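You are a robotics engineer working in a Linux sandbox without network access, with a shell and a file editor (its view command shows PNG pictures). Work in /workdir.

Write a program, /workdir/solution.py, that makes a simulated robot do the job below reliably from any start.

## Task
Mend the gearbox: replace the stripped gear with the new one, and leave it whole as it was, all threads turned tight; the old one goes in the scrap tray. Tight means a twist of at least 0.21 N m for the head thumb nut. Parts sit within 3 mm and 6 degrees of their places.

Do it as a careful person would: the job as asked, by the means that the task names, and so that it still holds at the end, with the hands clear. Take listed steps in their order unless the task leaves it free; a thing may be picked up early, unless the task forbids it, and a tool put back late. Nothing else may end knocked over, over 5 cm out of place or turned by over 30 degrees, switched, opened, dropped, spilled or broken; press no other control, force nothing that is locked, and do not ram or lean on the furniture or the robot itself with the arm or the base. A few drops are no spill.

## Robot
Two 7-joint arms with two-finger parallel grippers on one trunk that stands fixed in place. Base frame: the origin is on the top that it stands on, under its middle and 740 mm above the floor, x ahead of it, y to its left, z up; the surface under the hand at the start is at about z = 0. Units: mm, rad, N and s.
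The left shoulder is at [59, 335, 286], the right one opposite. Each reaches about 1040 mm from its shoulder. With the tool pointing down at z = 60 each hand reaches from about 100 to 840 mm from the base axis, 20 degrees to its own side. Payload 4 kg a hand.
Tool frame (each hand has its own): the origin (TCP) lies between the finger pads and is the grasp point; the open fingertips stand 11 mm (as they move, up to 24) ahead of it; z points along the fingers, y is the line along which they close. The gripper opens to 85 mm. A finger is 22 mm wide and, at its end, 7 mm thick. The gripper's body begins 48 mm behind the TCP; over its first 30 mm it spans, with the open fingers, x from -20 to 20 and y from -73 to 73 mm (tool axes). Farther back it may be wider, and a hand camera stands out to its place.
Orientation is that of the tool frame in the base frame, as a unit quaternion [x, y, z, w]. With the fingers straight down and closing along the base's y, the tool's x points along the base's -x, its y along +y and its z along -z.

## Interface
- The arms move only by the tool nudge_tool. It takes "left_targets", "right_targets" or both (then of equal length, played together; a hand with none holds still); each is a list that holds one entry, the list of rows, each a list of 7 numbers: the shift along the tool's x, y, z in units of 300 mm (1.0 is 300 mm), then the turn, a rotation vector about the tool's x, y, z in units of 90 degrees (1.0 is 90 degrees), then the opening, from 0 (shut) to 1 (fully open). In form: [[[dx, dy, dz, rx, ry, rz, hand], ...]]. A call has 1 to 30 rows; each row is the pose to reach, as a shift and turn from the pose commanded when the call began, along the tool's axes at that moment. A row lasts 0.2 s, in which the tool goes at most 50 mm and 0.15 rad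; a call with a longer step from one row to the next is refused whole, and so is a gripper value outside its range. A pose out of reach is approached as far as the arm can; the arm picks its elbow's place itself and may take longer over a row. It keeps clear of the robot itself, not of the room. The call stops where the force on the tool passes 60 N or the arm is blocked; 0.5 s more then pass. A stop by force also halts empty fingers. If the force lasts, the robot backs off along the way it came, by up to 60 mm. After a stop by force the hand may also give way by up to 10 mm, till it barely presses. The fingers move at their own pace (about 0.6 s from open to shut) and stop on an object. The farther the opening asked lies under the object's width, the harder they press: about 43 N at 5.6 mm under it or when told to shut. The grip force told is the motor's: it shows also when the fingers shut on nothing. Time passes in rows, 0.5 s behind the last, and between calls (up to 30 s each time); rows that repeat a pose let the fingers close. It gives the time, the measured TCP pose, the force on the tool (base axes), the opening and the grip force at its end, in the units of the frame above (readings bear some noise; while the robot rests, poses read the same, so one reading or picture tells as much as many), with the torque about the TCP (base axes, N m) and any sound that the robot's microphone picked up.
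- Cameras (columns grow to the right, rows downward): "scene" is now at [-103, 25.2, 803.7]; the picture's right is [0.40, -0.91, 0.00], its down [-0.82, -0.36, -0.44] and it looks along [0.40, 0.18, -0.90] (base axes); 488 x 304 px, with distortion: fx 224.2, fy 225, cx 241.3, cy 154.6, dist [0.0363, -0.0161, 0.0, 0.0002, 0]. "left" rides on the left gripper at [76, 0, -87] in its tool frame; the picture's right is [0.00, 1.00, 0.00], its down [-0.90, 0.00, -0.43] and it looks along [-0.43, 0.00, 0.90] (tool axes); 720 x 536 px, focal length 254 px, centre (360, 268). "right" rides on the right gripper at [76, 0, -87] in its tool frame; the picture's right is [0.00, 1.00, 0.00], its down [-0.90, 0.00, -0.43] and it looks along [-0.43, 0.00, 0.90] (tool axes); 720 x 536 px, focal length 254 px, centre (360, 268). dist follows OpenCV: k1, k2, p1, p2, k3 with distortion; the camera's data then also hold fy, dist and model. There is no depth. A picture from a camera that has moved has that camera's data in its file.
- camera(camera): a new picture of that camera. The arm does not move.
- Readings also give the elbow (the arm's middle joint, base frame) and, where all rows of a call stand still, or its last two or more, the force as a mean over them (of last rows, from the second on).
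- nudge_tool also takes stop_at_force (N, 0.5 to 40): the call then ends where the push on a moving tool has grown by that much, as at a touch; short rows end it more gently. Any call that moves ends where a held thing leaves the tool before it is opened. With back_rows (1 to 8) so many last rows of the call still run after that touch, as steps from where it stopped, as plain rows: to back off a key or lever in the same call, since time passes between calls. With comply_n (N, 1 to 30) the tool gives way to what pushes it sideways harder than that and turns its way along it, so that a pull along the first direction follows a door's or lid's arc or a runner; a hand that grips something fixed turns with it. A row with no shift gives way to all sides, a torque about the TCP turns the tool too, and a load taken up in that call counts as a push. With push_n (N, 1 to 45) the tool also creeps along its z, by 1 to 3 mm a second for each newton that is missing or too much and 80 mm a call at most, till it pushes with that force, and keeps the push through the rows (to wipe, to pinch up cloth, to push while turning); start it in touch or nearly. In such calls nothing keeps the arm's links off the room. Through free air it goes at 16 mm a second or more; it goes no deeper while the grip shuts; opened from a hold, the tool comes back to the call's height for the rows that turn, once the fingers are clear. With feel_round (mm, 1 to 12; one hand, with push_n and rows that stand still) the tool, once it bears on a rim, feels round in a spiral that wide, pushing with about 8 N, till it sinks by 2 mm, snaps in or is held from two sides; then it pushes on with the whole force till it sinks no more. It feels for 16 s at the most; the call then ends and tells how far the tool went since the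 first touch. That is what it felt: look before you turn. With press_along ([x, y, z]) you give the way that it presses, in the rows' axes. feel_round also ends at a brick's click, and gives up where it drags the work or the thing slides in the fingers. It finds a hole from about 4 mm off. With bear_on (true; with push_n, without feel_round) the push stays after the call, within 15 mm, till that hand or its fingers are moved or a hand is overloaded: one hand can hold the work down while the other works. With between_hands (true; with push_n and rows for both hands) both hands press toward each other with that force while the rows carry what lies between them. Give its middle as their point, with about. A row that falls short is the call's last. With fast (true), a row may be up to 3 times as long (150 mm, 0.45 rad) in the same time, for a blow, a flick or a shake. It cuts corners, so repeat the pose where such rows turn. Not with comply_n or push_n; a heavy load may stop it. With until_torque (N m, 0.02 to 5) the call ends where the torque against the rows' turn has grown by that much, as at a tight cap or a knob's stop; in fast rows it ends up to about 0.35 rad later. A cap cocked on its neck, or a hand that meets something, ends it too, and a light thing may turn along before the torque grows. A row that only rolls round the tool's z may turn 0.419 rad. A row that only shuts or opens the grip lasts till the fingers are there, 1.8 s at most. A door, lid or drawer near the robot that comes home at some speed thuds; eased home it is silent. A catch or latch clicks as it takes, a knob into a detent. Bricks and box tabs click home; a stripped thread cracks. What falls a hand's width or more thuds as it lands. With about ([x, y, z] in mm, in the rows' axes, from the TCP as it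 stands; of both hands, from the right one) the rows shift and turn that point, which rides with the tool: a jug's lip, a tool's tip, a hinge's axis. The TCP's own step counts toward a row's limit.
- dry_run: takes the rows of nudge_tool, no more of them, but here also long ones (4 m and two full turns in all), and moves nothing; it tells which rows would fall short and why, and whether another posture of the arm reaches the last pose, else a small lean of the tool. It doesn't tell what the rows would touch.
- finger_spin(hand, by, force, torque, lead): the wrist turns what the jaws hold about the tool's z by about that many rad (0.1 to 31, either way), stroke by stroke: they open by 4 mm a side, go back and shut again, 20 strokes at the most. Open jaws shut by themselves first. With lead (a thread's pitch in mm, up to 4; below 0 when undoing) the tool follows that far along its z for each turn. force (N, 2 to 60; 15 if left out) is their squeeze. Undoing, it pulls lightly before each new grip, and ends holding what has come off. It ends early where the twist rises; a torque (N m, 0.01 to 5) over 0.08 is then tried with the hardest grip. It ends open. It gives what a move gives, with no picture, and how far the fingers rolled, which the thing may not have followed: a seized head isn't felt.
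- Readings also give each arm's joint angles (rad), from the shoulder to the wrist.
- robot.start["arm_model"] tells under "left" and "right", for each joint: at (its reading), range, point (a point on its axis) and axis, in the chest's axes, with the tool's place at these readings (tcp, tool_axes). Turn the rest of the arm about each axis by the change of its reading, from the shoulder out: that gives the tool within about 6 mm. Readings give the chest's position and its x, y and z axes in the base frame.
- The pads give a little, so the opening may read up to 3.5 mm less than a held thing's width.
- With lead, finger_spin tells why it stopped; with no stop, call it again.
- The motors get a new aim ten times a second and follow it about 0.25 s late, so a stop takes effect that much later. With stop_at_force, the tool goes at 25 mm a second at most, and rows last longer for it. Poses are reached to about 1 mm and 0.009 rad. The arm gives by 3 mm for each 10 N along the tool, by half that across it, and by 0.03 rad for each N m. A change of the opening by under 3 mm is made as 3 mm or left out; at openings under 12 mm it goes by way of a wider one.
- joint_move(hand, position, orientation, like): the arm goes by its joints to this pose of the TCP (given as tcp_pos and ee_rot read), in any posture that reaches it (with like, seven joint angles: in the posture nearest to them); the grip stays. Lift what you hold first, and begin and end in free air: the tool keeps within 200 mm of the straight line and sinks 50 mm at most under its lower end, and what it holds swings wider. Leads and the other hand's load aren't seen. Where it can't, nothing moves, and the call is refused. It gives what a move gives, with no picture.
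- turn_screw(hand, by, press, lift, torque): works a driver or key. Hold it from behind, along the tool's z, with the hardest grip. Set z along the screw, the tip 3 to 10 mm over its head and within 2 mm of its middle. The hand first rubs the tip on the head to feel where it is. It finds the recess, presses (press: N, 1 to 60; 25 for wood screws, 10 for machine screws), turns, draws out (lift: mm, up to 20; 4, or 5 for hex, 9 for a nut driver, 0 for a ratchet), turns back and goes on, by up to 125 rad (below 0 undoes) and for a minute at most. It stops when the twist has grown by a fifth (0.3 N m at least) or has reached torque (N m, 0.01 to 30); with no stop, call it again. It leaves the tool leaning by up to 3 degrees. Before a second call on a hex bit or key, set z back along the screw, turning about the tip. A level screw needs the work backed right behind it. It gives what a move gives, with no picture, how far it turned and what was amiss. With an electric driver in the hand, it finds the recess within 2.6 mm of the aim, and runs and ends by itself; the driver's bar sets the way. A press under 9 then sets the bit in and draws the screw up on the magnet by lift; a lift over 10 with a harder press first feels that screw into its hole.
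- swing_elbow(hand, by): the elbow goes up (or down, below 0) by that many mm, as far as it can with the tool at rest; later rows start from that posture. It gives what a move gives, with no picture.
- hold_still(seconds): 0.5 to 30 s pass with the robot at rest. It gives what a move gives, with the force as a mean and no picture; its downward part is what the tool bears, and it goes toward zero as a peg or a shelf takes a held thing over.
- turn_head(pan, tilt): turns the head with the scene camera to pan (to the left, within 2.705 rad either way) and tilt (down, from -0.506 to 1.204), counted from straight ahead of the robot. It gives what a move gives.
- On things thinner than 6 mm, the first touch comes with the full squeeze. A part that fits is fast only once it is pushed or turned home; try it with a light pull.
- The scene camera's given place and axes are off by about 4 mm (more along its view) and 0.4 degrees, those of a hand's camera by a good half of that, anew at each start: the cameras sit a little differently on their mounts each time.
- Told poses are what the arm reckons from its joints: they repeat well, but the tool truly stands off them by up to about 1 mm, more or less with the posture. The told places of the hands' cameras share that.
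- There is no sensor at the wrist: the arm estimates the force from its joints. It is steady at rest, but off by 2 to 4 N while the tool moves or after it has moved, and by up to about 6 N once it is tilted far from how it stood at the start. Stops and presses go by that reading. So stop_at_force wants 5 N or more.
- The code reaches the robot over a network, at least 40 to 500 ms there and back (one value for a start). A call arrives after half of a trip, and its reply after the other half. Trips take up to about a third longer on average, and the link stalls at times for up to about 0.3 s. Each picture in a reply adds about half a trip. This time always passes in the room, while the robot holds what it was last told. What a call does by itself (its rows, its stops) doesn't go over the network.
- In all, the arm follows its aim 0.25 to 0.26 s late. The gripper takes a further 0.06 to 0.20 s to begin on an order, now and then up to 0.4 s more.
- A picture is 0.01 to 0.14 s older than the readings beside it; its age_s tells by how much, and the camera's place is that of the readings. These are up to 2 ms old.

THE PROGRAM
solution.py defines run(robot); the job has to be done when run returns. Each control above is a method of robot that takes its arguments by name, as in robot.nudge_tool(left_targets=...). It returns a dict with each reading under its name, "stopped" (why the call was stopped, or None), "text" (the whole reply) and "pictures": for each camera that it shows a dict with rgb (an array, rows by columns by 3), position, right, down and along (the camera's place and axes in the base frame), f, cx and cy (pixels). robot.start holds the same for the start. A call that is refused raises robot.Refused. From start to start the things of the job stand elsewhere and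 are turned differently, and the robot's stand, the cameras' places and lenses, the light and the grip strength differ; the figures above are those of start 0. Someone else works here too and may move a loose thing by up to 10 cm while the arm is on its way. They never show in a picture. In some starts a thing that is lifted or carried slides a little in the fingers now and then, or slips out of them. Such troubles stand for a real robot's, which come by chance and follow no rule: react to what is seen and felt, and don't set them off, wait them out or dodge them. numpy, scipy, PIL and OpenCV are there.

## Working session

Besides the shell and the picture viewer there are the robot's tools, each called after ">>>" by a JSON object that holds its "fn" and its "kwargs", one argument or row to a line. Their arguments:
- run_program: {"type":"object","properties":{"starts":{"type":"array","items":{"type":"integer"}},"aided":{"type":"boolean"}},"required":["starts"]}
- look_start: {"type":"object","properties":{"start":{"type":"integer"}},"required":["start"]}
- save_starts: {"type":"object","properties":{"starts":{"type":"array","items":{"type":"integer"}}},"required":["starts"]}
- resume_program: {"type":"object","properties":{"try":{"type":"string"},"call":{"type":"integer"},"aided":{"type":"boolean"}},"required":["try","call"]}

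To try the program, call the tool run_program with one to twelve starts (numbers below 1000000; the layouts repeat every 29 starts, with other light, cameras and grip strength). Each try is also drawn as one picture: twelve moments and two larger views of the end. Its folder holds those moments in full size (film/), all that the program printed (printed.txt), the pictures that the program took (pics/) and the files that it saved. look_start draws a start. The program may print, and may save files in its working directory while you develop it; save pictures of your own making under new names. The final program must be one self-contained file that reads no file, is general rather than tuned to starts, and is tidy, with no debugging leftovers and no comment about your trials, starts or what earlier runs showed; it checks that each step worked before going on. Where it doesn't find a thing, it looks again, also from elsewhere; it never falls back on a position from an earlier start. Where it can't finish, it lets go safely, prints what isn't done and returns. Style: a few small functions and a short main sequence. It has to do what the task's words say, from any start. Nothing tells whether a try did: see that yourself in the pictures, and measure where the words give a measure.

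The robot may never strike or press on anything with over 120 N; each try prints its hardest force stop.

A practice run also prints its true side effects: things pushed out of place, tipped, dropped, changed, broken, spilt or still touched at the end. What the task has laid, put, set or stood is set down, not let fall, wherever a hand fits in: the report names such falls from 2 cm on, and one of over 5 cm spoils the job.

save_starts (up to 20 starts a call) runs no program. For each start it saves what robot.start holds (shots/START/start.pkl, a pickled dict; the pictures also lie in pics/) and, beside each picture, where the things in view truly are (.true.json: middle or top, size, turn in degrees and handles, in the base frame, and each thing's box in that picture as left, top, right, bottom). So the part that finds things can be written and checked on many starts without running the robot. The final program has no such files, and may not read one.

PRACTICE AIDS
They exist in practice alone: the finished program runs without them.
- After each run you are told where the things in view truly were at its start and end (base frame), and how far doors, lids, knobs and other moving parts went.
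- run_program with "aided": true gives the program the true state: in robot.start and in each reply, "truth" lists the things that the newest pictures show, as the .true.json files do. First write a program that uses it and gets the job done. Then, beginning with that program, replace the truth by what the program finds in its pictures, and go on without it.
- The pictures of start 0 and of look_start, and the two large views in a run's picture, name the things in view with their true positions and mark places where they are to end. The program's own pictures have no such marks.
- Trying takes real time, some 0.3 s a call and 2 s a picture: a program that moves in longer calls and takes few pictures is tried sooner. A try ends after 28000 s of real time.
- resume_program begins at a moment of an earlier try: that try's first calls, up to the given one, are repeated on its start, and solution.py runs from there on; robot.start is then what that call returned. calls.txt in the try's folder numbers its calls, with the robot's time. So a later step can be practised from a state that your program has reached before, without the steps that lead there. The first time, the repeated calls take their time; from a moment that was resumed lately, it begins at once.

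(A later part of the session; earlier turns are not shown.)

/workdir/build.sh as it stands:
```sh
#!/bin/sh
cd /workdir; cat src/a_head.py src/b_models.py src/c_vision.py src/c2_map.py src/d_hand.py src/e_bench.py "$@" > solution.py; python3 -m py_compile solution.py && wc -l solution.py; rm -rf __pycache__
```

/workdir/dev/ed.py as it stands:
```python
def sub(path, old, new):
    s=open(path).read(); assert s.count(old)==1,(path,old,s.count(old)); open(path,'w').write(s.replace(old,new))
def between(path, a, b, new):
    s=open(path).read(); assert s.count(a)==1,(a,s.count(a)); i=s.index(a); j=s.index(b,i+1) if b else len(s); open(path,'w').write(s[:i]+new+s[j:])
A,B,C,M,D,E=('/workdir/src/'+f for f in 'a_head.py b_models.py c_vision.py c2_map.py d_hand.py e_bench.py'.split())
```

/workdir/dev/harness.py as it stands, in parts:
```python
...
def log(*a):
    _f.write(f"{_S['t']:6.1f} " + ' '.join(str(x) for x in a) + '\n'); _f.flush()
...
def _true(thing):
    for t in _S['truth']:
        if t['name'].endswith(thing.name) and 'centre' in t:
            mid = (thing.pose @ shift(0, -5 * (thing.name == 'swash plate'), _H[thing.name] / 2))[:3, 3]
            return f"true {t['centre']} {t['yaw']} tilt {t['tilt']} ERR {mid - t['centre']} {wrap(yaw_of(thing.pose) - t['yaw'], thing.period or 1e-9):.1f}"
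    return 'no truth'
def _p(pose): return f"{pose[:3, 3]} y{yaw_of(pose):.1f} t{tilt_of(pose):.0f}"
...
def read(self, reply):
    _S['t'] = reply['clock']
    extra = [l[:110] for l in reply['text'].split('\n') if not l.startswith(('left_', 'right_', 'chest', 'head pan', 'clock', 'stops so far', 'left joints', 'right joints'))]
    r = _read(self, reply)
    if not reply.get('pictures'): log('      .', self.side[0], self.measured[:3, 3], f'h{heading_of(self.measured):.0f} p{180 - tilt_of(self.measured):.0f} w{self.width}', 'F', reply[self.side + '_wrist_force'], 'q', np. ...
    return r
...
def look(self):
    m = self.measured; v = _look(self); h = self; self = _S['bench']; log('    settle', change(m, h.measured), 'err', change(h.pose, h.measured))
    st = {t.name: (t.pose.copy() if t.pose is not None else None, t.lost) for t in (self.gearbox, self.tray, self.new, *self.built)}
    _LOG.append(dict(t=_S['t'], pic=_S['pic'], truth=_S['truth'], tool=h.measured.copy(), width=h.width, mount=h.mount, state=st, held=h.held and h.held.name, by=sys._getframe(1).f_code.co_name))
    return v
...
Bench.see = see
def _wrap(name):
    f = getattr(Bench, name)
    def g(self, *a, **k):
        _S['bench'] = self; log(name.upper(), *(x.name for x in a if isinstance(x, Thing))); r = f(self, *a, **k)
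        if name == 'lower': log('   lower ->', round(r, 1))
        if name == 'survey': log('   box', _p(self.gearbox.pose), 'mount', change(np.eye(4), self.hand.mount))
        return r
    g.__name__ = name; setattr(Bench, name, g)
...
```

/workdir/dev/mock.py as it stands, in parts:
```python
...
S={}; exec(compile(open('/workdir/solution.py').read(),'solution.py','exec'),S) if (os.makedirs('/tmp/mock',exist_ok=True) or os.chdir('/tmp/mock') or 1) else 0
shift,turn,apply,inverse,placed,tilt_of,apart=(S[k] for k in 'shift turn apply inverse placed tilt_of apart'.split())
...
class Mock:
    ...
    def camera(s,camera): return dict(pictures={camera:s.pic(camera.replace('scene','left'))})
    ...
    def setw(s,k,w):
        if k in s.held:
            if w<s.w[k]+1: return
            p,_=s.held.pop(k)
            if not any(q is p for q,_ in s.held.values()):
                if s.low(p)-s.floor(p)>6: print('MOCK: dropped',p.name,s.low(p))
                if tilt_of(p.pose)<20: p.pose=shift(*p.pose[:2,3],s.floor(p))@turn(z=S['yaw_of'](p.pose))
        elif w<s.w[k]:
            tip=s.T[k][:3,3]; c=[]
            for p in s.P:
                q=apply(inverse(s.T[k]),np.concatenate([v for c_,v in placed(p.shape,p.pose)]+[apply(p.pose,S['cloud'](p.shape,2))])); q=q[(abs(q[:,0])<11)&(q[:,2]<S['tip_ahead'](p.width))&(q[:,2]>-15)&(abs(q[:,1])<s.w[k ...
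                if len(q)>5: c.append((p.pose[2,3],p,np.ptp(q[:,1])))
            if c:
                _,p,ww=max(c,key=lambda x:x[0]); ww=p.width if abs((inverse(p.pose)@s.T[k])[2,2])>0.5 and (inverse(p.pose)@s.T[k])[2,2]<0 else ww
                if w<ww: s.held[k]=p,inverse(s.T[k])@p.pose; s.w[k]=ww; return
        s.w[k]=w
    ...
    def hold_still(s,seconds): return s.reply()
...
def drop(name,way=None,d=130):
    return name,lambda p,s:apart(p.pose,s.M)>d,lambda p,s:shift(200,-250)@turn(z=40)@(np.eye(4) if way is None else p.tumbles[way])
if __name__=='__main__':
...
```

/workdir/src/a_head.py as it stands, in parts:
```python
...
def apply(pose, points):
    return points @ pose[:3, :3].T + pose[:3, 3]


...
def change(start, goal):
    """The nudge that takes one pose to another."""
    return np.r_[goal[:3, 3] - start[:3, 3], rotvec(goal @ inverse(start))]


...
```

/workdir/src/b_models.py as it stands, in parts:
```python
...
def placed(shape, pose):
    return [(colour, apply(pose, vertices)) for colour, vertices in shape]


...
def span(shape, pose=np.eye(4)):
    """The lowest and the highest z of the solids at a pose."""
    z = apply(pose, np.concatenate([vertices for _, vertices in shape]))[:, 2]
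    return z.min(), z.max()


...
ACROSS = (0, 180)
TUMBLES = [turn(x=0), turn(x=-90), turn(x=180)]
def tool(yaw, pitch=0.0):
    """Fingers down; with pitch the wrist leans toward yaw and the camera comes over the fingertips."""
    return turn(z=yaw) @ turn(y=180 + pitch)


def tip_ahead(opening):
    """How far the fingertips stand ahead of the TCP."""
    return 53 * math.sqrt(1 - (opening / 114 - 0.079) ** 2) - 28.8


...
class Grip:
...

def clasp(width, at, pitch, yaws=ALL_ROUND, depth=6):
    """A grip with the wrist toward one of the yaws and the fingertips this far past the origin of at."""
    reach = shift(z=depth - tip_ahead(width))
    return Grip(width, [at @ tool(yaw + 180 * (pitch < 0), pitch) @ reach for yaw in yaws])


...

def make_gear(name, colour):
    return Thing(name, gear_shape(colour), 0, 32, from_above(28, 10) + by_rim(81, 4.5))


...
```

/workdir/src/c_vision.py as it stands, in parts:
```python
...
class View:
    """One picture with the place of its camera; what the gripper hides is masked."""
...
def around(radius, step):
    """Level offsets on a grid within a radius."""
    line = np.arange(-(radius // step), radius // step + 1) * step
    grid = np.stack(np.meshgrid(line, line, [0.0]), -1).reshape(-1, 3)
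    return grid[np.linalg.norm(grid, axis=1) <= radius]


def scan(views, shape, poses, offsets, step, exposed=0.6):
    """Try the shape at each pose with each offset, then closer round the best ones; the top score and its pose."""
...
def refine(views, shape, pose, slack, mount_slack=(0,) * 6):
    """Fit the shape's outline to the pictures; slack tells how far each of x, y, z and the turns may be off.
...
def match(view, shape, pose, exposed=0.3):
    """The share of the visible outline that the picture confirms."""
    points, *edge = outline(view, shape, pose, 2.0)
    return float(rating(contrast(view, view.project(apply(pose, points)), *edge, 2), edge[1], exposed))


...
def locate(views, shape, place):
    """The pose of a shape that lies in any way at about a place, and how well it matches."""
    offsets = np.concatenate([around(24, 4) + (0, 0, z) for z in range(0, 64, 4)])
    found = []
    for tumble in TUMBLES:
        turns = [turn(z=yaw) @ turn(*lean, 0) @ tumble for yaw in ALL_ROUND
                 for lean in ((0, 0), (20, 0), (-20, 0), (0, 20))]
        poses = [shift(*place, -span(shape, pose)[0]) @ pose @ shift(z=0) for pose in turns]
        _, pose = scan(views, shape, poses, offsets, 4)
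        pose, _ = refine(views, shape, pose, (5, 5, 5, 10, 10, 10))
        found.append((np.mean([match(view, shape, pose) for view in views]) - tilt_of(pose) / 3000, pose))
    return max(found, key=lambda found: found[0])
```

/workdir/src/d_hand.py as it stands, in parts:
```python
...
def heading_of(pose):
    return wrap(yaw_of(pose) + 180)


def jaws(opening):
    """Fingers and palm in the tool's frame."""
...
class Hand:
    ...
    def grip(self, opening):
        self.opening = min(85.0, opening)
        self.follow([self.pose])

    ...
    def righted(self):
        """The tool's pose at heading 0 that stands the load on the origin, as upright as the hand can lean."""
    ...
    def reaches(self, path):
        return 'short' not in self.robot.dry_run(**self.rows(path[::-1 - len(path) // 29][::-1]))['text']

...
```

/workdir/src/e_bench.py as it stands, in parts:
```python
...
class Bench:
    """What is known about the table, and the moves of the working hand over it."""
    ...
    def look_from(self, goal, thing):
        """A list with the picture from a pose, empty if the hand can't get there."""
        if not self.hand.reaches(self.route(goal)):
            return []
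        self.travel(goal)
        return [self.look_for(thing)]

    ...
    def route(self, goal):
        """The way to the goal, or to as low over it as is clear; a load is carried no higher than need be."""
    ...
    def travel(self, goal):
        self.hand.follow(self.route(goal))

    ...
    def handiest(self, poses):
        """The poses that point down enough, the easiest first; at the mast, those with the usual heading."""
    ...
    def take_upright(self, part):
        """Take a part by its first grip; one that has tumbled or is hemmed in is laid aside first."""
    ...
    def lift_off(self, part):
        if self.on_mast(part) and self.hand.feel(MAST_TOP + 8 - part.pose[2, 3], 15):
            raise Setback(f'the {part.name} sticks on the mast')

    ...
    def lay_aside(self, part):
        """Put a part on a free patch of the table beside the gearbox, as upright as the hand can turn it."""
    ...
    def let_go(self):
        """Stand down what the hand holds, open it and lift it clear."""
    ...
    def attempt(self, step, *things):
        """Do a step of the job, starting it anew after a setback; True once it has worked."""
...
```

```bash
cd /workdir; python3 - <<'EOF'
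exec(open('/workdir/dev/ed.py').read())
between(B, "def clasp(", "def make_gear", '''def clasp(width, frames, pitch, yaws, depth=6):
    """A grip with the wrist toward one of the yaws and the fingertips this far past the origin of one of the frames."""
    reach = shift(z=depth - tip_ahead(width))
    return Grip(width, [frame @ tool(yaw + 180 * (pitch < 0), pitch) @ reach for frame in frames for yaw in yaws])


def from_above(width, lip, pitches=(30, 0), yaws=ALL_ROUND):
    """Grips on an upright part, the fingertips lip above its foot; with pitch the mast passes the palm."""
    heights = (lip + 10 * math.cos(lean) + 11 * math.sin(lean) for lean in np.radians(pitches))
    return [clasp(width, [shift(z=z)], pitch, yaws, 10) for pitch, z in zip(pitches, heights)]


def by_rim(width, z, yaws=ALL_ROUND):
    """Grips across a round part on its side or overturned; the first ones turn it up the farthest."""
    return [clasp(width, [shift(z=z)], pitch, yaws) for pitch in (55, 90, -120, -140, -165)]


def by_arm(width, z, rolls):
    """Grips beside the middle of a long part, rolled about its length."""
    return [clasp(width, [shift(x, 0, z) @ turn(x=angle) for x in (33, -33) for angle in {roll, -roll}], 0, ACROSS)
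            for roll in rolls]


''')
sub(C, '''        turns = [turn(z=yaw) @ turn(*lean, 0) @ tumble for yaw in ALL_ROUND
                 for lean in ((0, 0), (20, 0), (-20, 0), (0, 20))]
        poses = [shift(*place, -span(shape, pose)[0]) @ pose @ shift(z=0) for pose in turns]
''', '''        turns = [turn(z=yaw) @ turn(*lean, 0) @ tumble @ shift(z=-span(shape)[1] / 2)
                 for yaw in ALL_ROUND for lean in ((0, 0), (20, 0), (-20, 0), (0, 20))]
        poses = [shift(*place, -span(shape, pose)[0]) @ pose for pose in turns]
''')
H='/workdir/dev/harness.py'
sub(H, "by=sys._getframe(1).f_code.co_name))", "by='/'.join(f.name for f in traceback.extract_stack()[-6:-1] if f.name in ('see', 'study', 'search', 'survey', 'calibrate', 'slide_on'))))")
sub(H, "def _wrap(name):", '''_study = Bench.study
def study(self, part, place):
    n = len(_LOG); t = time.time(); s, p = _study(self, part, place); q, part.pose = part.pose, p
    log(f'   study #{n} {s:.2f}', part.name, np.array(place), _p(p), _true(part), f'{time.time() - t:.0f}s'); part.pose = q
    for e in _LOG[n:]: e['study'] = n, part.name, place
    return s, p
Bench.study = study
_grasp = Bench.grasp
def grasp(self, part):
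    r = _grasp(self, part); log('   grip', part.grips.index(self.grip), f'lean {180 - tilt_of(part.pose @ r):.0f}'); return r
Bench.grasp = grasp
def _wrap(name):''')
sub(H, "    def g(self, *a, **k):", "    def g(self, *a, **k):")
K='/workdir/dev/mock.py'
sub(K, "S['tip_ahead'](p.width)", "S['tip_ahead'](p.grips[0].width)")
sub(K, "ww=p.width if abs((inverse(p.pose)@s.T[k])[2,2])>0.5 and (inverse(p.pose)@s.T[k])[2,2]<0 else ww", "ww=min((g.width for g in p.grips),key=lambda x:abs(x-ww))")
sub(K, "(np.eye(4) if way is None else p.tumbles[way])", "(np.eye(4) if way is None else shift(z=-S['span'](p.shape,S['TUMBLES'][way])[0])@S['TUMBLES'][way])")
sub(K, "if tilt_of(p.pose)<20: p.pose", "if tilt_of(p.pose)<80: p.pose")
EOF
cat > dev/droptest.py <<'EOF'

# ---- drop test: every part is dropped once in a random way and has to be stood up again
def _truth_of(robot, part):
    for cam in ('scene', 'left', 'right'):
        robot.camera(camera=cam)
        for t in _S['truth']:
            if t['name'].endswith(part.name) and 'centre' in t: return t
def _where(bench, t): return t and f"{(np.array(t['centre']) - bench.gearbox.pose[:3, 3]).round().astype(int)} t{t['tilt']}"
def _drop(bench, part, rng):
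    hand = bench.hand
    if hand.held is not part: bench.take_upright(part)
    bench.lift_off(part)
    for _ in range(60):
        a, r = np.radians(rng.uniform(110, 290)), rng.uniform(50, 190)
        if rng.random() < 0.25: tip = turn()
        elif rng.random() < 0.5 and part.period != 180: tip = turn(y=-rng.uniform(50, 100))
        else: tip = turn(x=rng.choice([-1, 1]) * rng.uniform(35, 70))
        goal = shift(*bench.gearbox.pose[:2, 3] + r * np.array([np.cos(a), np.sin(a)]), rng.uniform(60, 110)) @ turn(z=rng.uniform(0, 150)) @ tip @ hand.righted()
        if hand.reaches(bench.route(goal)): break
    bench.travel(goal); hand.held = None; hand.grip(85); part.lost = True
    bench.robot.hold_still(seconds=2)
def _recover(bench, part):
    bench.take_upright(part); bench.lay_aside(part)
def _run(robot):
    global print
    bench = Bench(robot); rng = np.random.default_rng(int(robot.start['pictures']['left']['rgb'].sum()))
    notes = []
    def print(*a): log(*a); notes.append(str(a[-1]).replace('the ', '')[:22])
    if not (bench.attempt(bench.survey) and bench.attempt(bench.unscrew, bench.stack[-1])): return builtins.print(notes)
    for part in (*reversed(bench.built), bench.new):
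        if not bench.attempt(lambda part: _drop(bench, part, rng), part): return builtins.print('no drop', part.name, notes)
        a = _where(bench, _truth_of(robot, part)); log('DROPPED', part.name, a); t = _S['t']; notes.clear()
        try: bench.let_go()
        except Setback: pass
        ok = bench.attempt(lambda part: _recover(bench, part), part)
        end = _truth_of(robot, part); log('RESULT', part.name, ok, _where(bench, end))
        builtins.print(part.name[:9], a, 'OK' if ok else 'FAIL', end and end['tilt'], f"{_S['t'] - t:.0f}s", *dict.fromkeys(notes))
        if not ok:
            try: bench.let_go()
            except Setback: pass
EOF
./build.sh dev/harness.py; time python3 dev/mock.py | tail -3; python3 dev/mock.py "[drop('rotor head',1), drop('shaft collar',1), drop('swash plate',2),drop('stripped gear',2)]" | tail -12; grep "study\|grip " /tmp/mock/verbose.txt | cut -c1-150 | grep -v "grip 0"
```

```text
1188 solution.py
281 The gearbox is mended.
t 281 [('stripp', [-50.0, 372.0, -28.0, 0.0, 0.0, -45.0]), ('bearin', [-0.0, -0.0, 0.0, 0.0, 0.0, 0.0]), ('shaft ', [-0.0, -0.0, 0.0, 0.0, 0.0, -0.0]), ('swash ', [-0.0, -0.0, 0.0, 0.0, 0.0, -0.0]), ('rotor ', [0.0, -0.0, 0.0, 0.0, 0.0, 0.0]), ('thumb ', [-0.0, 0.0, -6.0, 0.0, 0.0, 0.0]), ('new ge', [0.0, -0.0, 0.0, -0.0, -0.0, -165.0])]
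Still running in the background as job /tmp/bash_jobs.1000/49e37b2b05bb (pid 5747).
real	0m29.418s
user	0m39.386s
sys	0m0.577s
```

```bash
cd /workdir; kill -- -$(cat /tmp/bash_jobs.1000/49e37b2b05bb/pid); grep -v "  \. l\|settle" /tmp/mock/verbose.txt | cut -c1-150 | sed -n '25,75p'
```

```text
  33.8    see thumb nut True [ 265.  -239.7    0. ] y90.0 t0 no truth
  33.8 LAY_ASIDE rotor head
  33.8 TAKE rotor head
  33.8    grip 0 lean 30
  38.8     track #9 0.98 [315.  -89.8  99.9] y-90.0 t0
  38.8    see rotor head True [315. -90. 100.] y-90.0 t0 no truth
  48.4 Setback: the rotor head slipped out of the fingers
  48.4 LET_GO
  51.6 LAY_ASIDE rotor head
  51.6 TAKE rotor head
  51.6 SEARCH rotor head
  57.6     track #10 0.79 [ 188.1 -234.4    0. ] y-140.0 t0
  57.6     track #10 0.98 [ 200.1 -250.1   15. ] y40.0 t90
  57.6     track #10 0.79 [ 187.1 -235.    30. ] y-140.0 t180
  57.6     track #10 0.16 [321.6 -89.1 147.4] y-80.6 t0
  65.7    study #11 0.73 rotor head [ 190.4 -238.6] [ 187.5 -235.     0. ] y-140.0 t0 no truth 16s
  65.7    grip 0 lean 30
  68.7     track #14 0.74 [ 186.5 -235.5    0. ] y-140.0 t0
  68.7     track #14 0.74 [ 186.5 -235.5    0. ] y-140.0 t0
  68.7    see rotor head True [ 186.5 -235.5    0. ] y-140.0 t0 no truth
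  74.7 LOWER
  76.9    lower -> -0.0
  79.8     track #15 0.72 [ 193.1 -215.7    0. ] y-110.1 t0
  79.8     track #15 0.72 [ 193.1 -215.7    0. ] y-110.1 t0
  79.8    see rotor head True [ 193.1 -215.7    0. ] y-110.1 t0 no truth
  79.8 LAY_ASIDE swash plate
  79.8 TAKE swash plate
  79.8    grip 0 lean 30
  84.6     track #16 0.83 [315.  -89.9  82.3] y-89.9 t0
  84.6    see swash plate True [315. -90.  82.] y-89.9 t0 no truth
  94.0 Setback: the swash plate slipped out of the fingers
  94.0 LET_GO
  97.0 LAY_ASIDE swash plate
  97.0 TAKE swash plate
  97.0 SEARCH swash plate
 103.4     track #17 0.39 [ 198.1 -250.4    0. ] y-140.0 t0
 103.4     track #17 0.55 [ 204.7 -256.2   23.8] y-145.4 t90
 103.4     track #17 0.89 [ 200.4 -250.1   18. ] y-79.8 t180
 103.4     track #17 0.03 [315.3 -89.5  82. ] y-2.0 t0
 112.1    study #18 0.92 swash plate [ 200.4 -250.1] [ 200.1 -249.9   17.4] y40.0 t179 no truth 14s
 112.1    grip 5 lean 39
 120.4     track #21 0.94 [ 200.2 -249.9   17.4] y39.9 t179
 120.4     track #21 0.94 [ 200.2 -249.9   17.4] y39.9 t179
 120.4    see swash plate True [ 200.2 -249.9   17.4] y39.9 t179 no truth
 144.3 LOWER
 146.5    lower -> -0.1
 149.4 SEARCH swash plate
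 154.1     track #22 0.20 [ 138.5 -133.3    0. ] y120.1 t0
 154.1     track #22 0.95 [ 120.6 -144.6   23.8] y-60.3 t90
 154.1     track #22 0.22 [ 128.2 -138.    18. ] y80.0 t180
 154.1     track #22 0.05 [316.1 -90.8  82.8] y138.7 t0
```

```bash
cd /workdir; cat > /tmp/l1.py <<'EOF'
import sys,time; sys.path.insert(0,'/workdir/dev'); import mock; from mock import *
globals().update({k:v for k,v in S.items() if k not in globals()})
m=Mock(); p=m.P[4]; p.pose=shift(200,-250,15)@turn(z=40)@TUMBLES[1]; place=apply(p.pose,np.array([0,0,15]))[:2]
views=[]; m.w['left']=12
for x,y in ((20,80),(100,0),(20,-80)):
    m.T['left']=shift(*place,90)@turn(z=90)@shift(x,y)@tool(0,30); views.append(View(m.pic('left'),np.eye(4),placed(jaws(12),m.T['left'])))
cv2.imwrite('/workdir/m.png',np.hstack([v.rgb for v in views])[...,::-1])
print([match(v,p.shape,p.pose) for v in views])
shape=p.shape; offsets = np.concatenate([around(24, 4) + (0, 0, z) for z in range(0, 64, 4)])
for tumble in TUMBLES:
    t=time.time()
    turns = [turn(z=yaw) @ turn(*lean, 0) @ tumble @ shift(z=-span(shape)[1] / 2) for yaw in ALL_ROUND for lean in ((0, 0), (20, 0), (-20, 0), (0, 20))]
    poses = [shift(*place, -span(shape, pose)[0]) @ pose for pose in turns]
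    s, pose = scan(views, shape, poses, offsets, 4); print(s, change(p.pose,pose), time.time()-t)
    pose, _ = refine(views, shape, pose, (5, 5, 5, 10, 10, 10)); print('  ',[match(v,p.shape,pose) for v in views], change(p.pose,pose))
EOF
OMP_NUM_THREADS=1 timeout 200 python3 /tmp/l1.py; nproc
```

```text
0 [0.9616568804923897, 0.9735486443003235, 0.9637835184194027]
0 0.35443493048591107 [-12.7  20.5  -3.4 -95.4  73.2 119.3] 4.728687286376953
0    [0.7421490764681878, 0.7481047516034487, 0.6766390172820106] [-12.6  15.1 -19.8 -82.3  97.9 126.5]
0 0.4807761036447779 [-17.1  24.5   0.   -0.   -0.  170. ] 5.224420785903931
0    [0.4283092386020813, 0.4677051464459621, 0.5656297058518265] [-17.6  24.9   0.7  -0.8  -1.8 171.3]
0 0.422012035245408 [ -6.    7.9  18.3 -51.6 -47.3   4.4] 4.460329055786133
0    [0.7339211183489226, 0.8501715444534658, 0.6244506110692443] [ -2.2   2.7  11.9 -26.7 -22.9  -0. ]
2[ WARN:0@1.011] global loadsave.cpp:1063 imwrite_ Unsupported depth image for selected encoder is fallbacked to CV_8U.
```

```bash
cd /workdir; cat > dev/collect.py <<'EOF'

def _run(robot):
    bench = Bench(robot); rng = np.random.default_rng(int(robot.start['pictures']['left']['rgb'].sum()))
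    if not (bench.attempt(bench.survey) and bench.attempt(bench.unscrew, bench.stack[-1])): return
    out = []
    for part in (*reversed(bench.built), bench.new):
        try: _drop(bench, part, rng)
        except Setback as e: out.append(f'no drop {part.name[:6]} {e}'); continue
        t = _truth_of(robot, part); log('DROPPED', part.name, _where(bench, t)); out.append(f"{part.name[:6]} {t and (t['centre'][2], t['tilt'])}")
        try:
            bench.let_go()
            n = len(_LOG)
            bench.look_from(shift(*part.pose[:2, 3], 220) @ tool(bench.heading, 30), part)
            bench.look_from(shift(*part.pose[:2, 3], 220) @ tool(0, 30), part)
            for e in _LOG[n:]: e['wide'] = n, part.name, t
            if t and t['centre'][2] > -5:
                place = np.array(t['centre'][:2]) + rng.uniform(-8, 8, 2); n = len(_LOG)
                heading = heading_of(bench.handiest([shift(*place, 100) @ tool(yaw, 30) for yaw in ALL_ROUND])[0])
                for x, y in ((20, 80), (100, 0), (20, -80), (10, 0)):
                    bench.look_from(shift(*place, 90) @ turn(z=heading) @ shift(x, y) @ tool(0, 30), part)
                for e in _LOG[n:]: e['study'] = n, part.name, place, t
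        except Setback as e: out.append(str(e)); bench.let_go()
    builtins.print(*out)
EOF
./build.sh dev/harness.py dev/droptest.py dev/collect.py; timeout 300 python3 dev/mock.py | tail -3
```

```text
1251 solution.py
MOCK: dropped new gear 52.993015774349246
thumb  None rotor  None swash  None shaft  None bearin None stripp None new ge None
t 211 [('stripp', [-30.0, 55.0, -32.0, 0.0, 0.0, -41.0]), ('bearin', [-67.0, 44.0, -56.0, 0.0, 0.0, 16.0]), ('shaft ', [-21.0, -177.0, -68.0, 0.0, 0.0, -11.0]), ('swash ', [-17.0, -67.0, -82.0, 0.0, 0.0, -46.0]), ('rotor ', [-79.0, -7.0, -100.0, 0.0, 0.0, 30.0]), ('thumb ', [-39.0, -46.0, 101.0, 81.0, -40.0, -41.0]), ('new ge', [-109.0, -60.0, -32.0, 0.0, 0.0, 143.0])]
```

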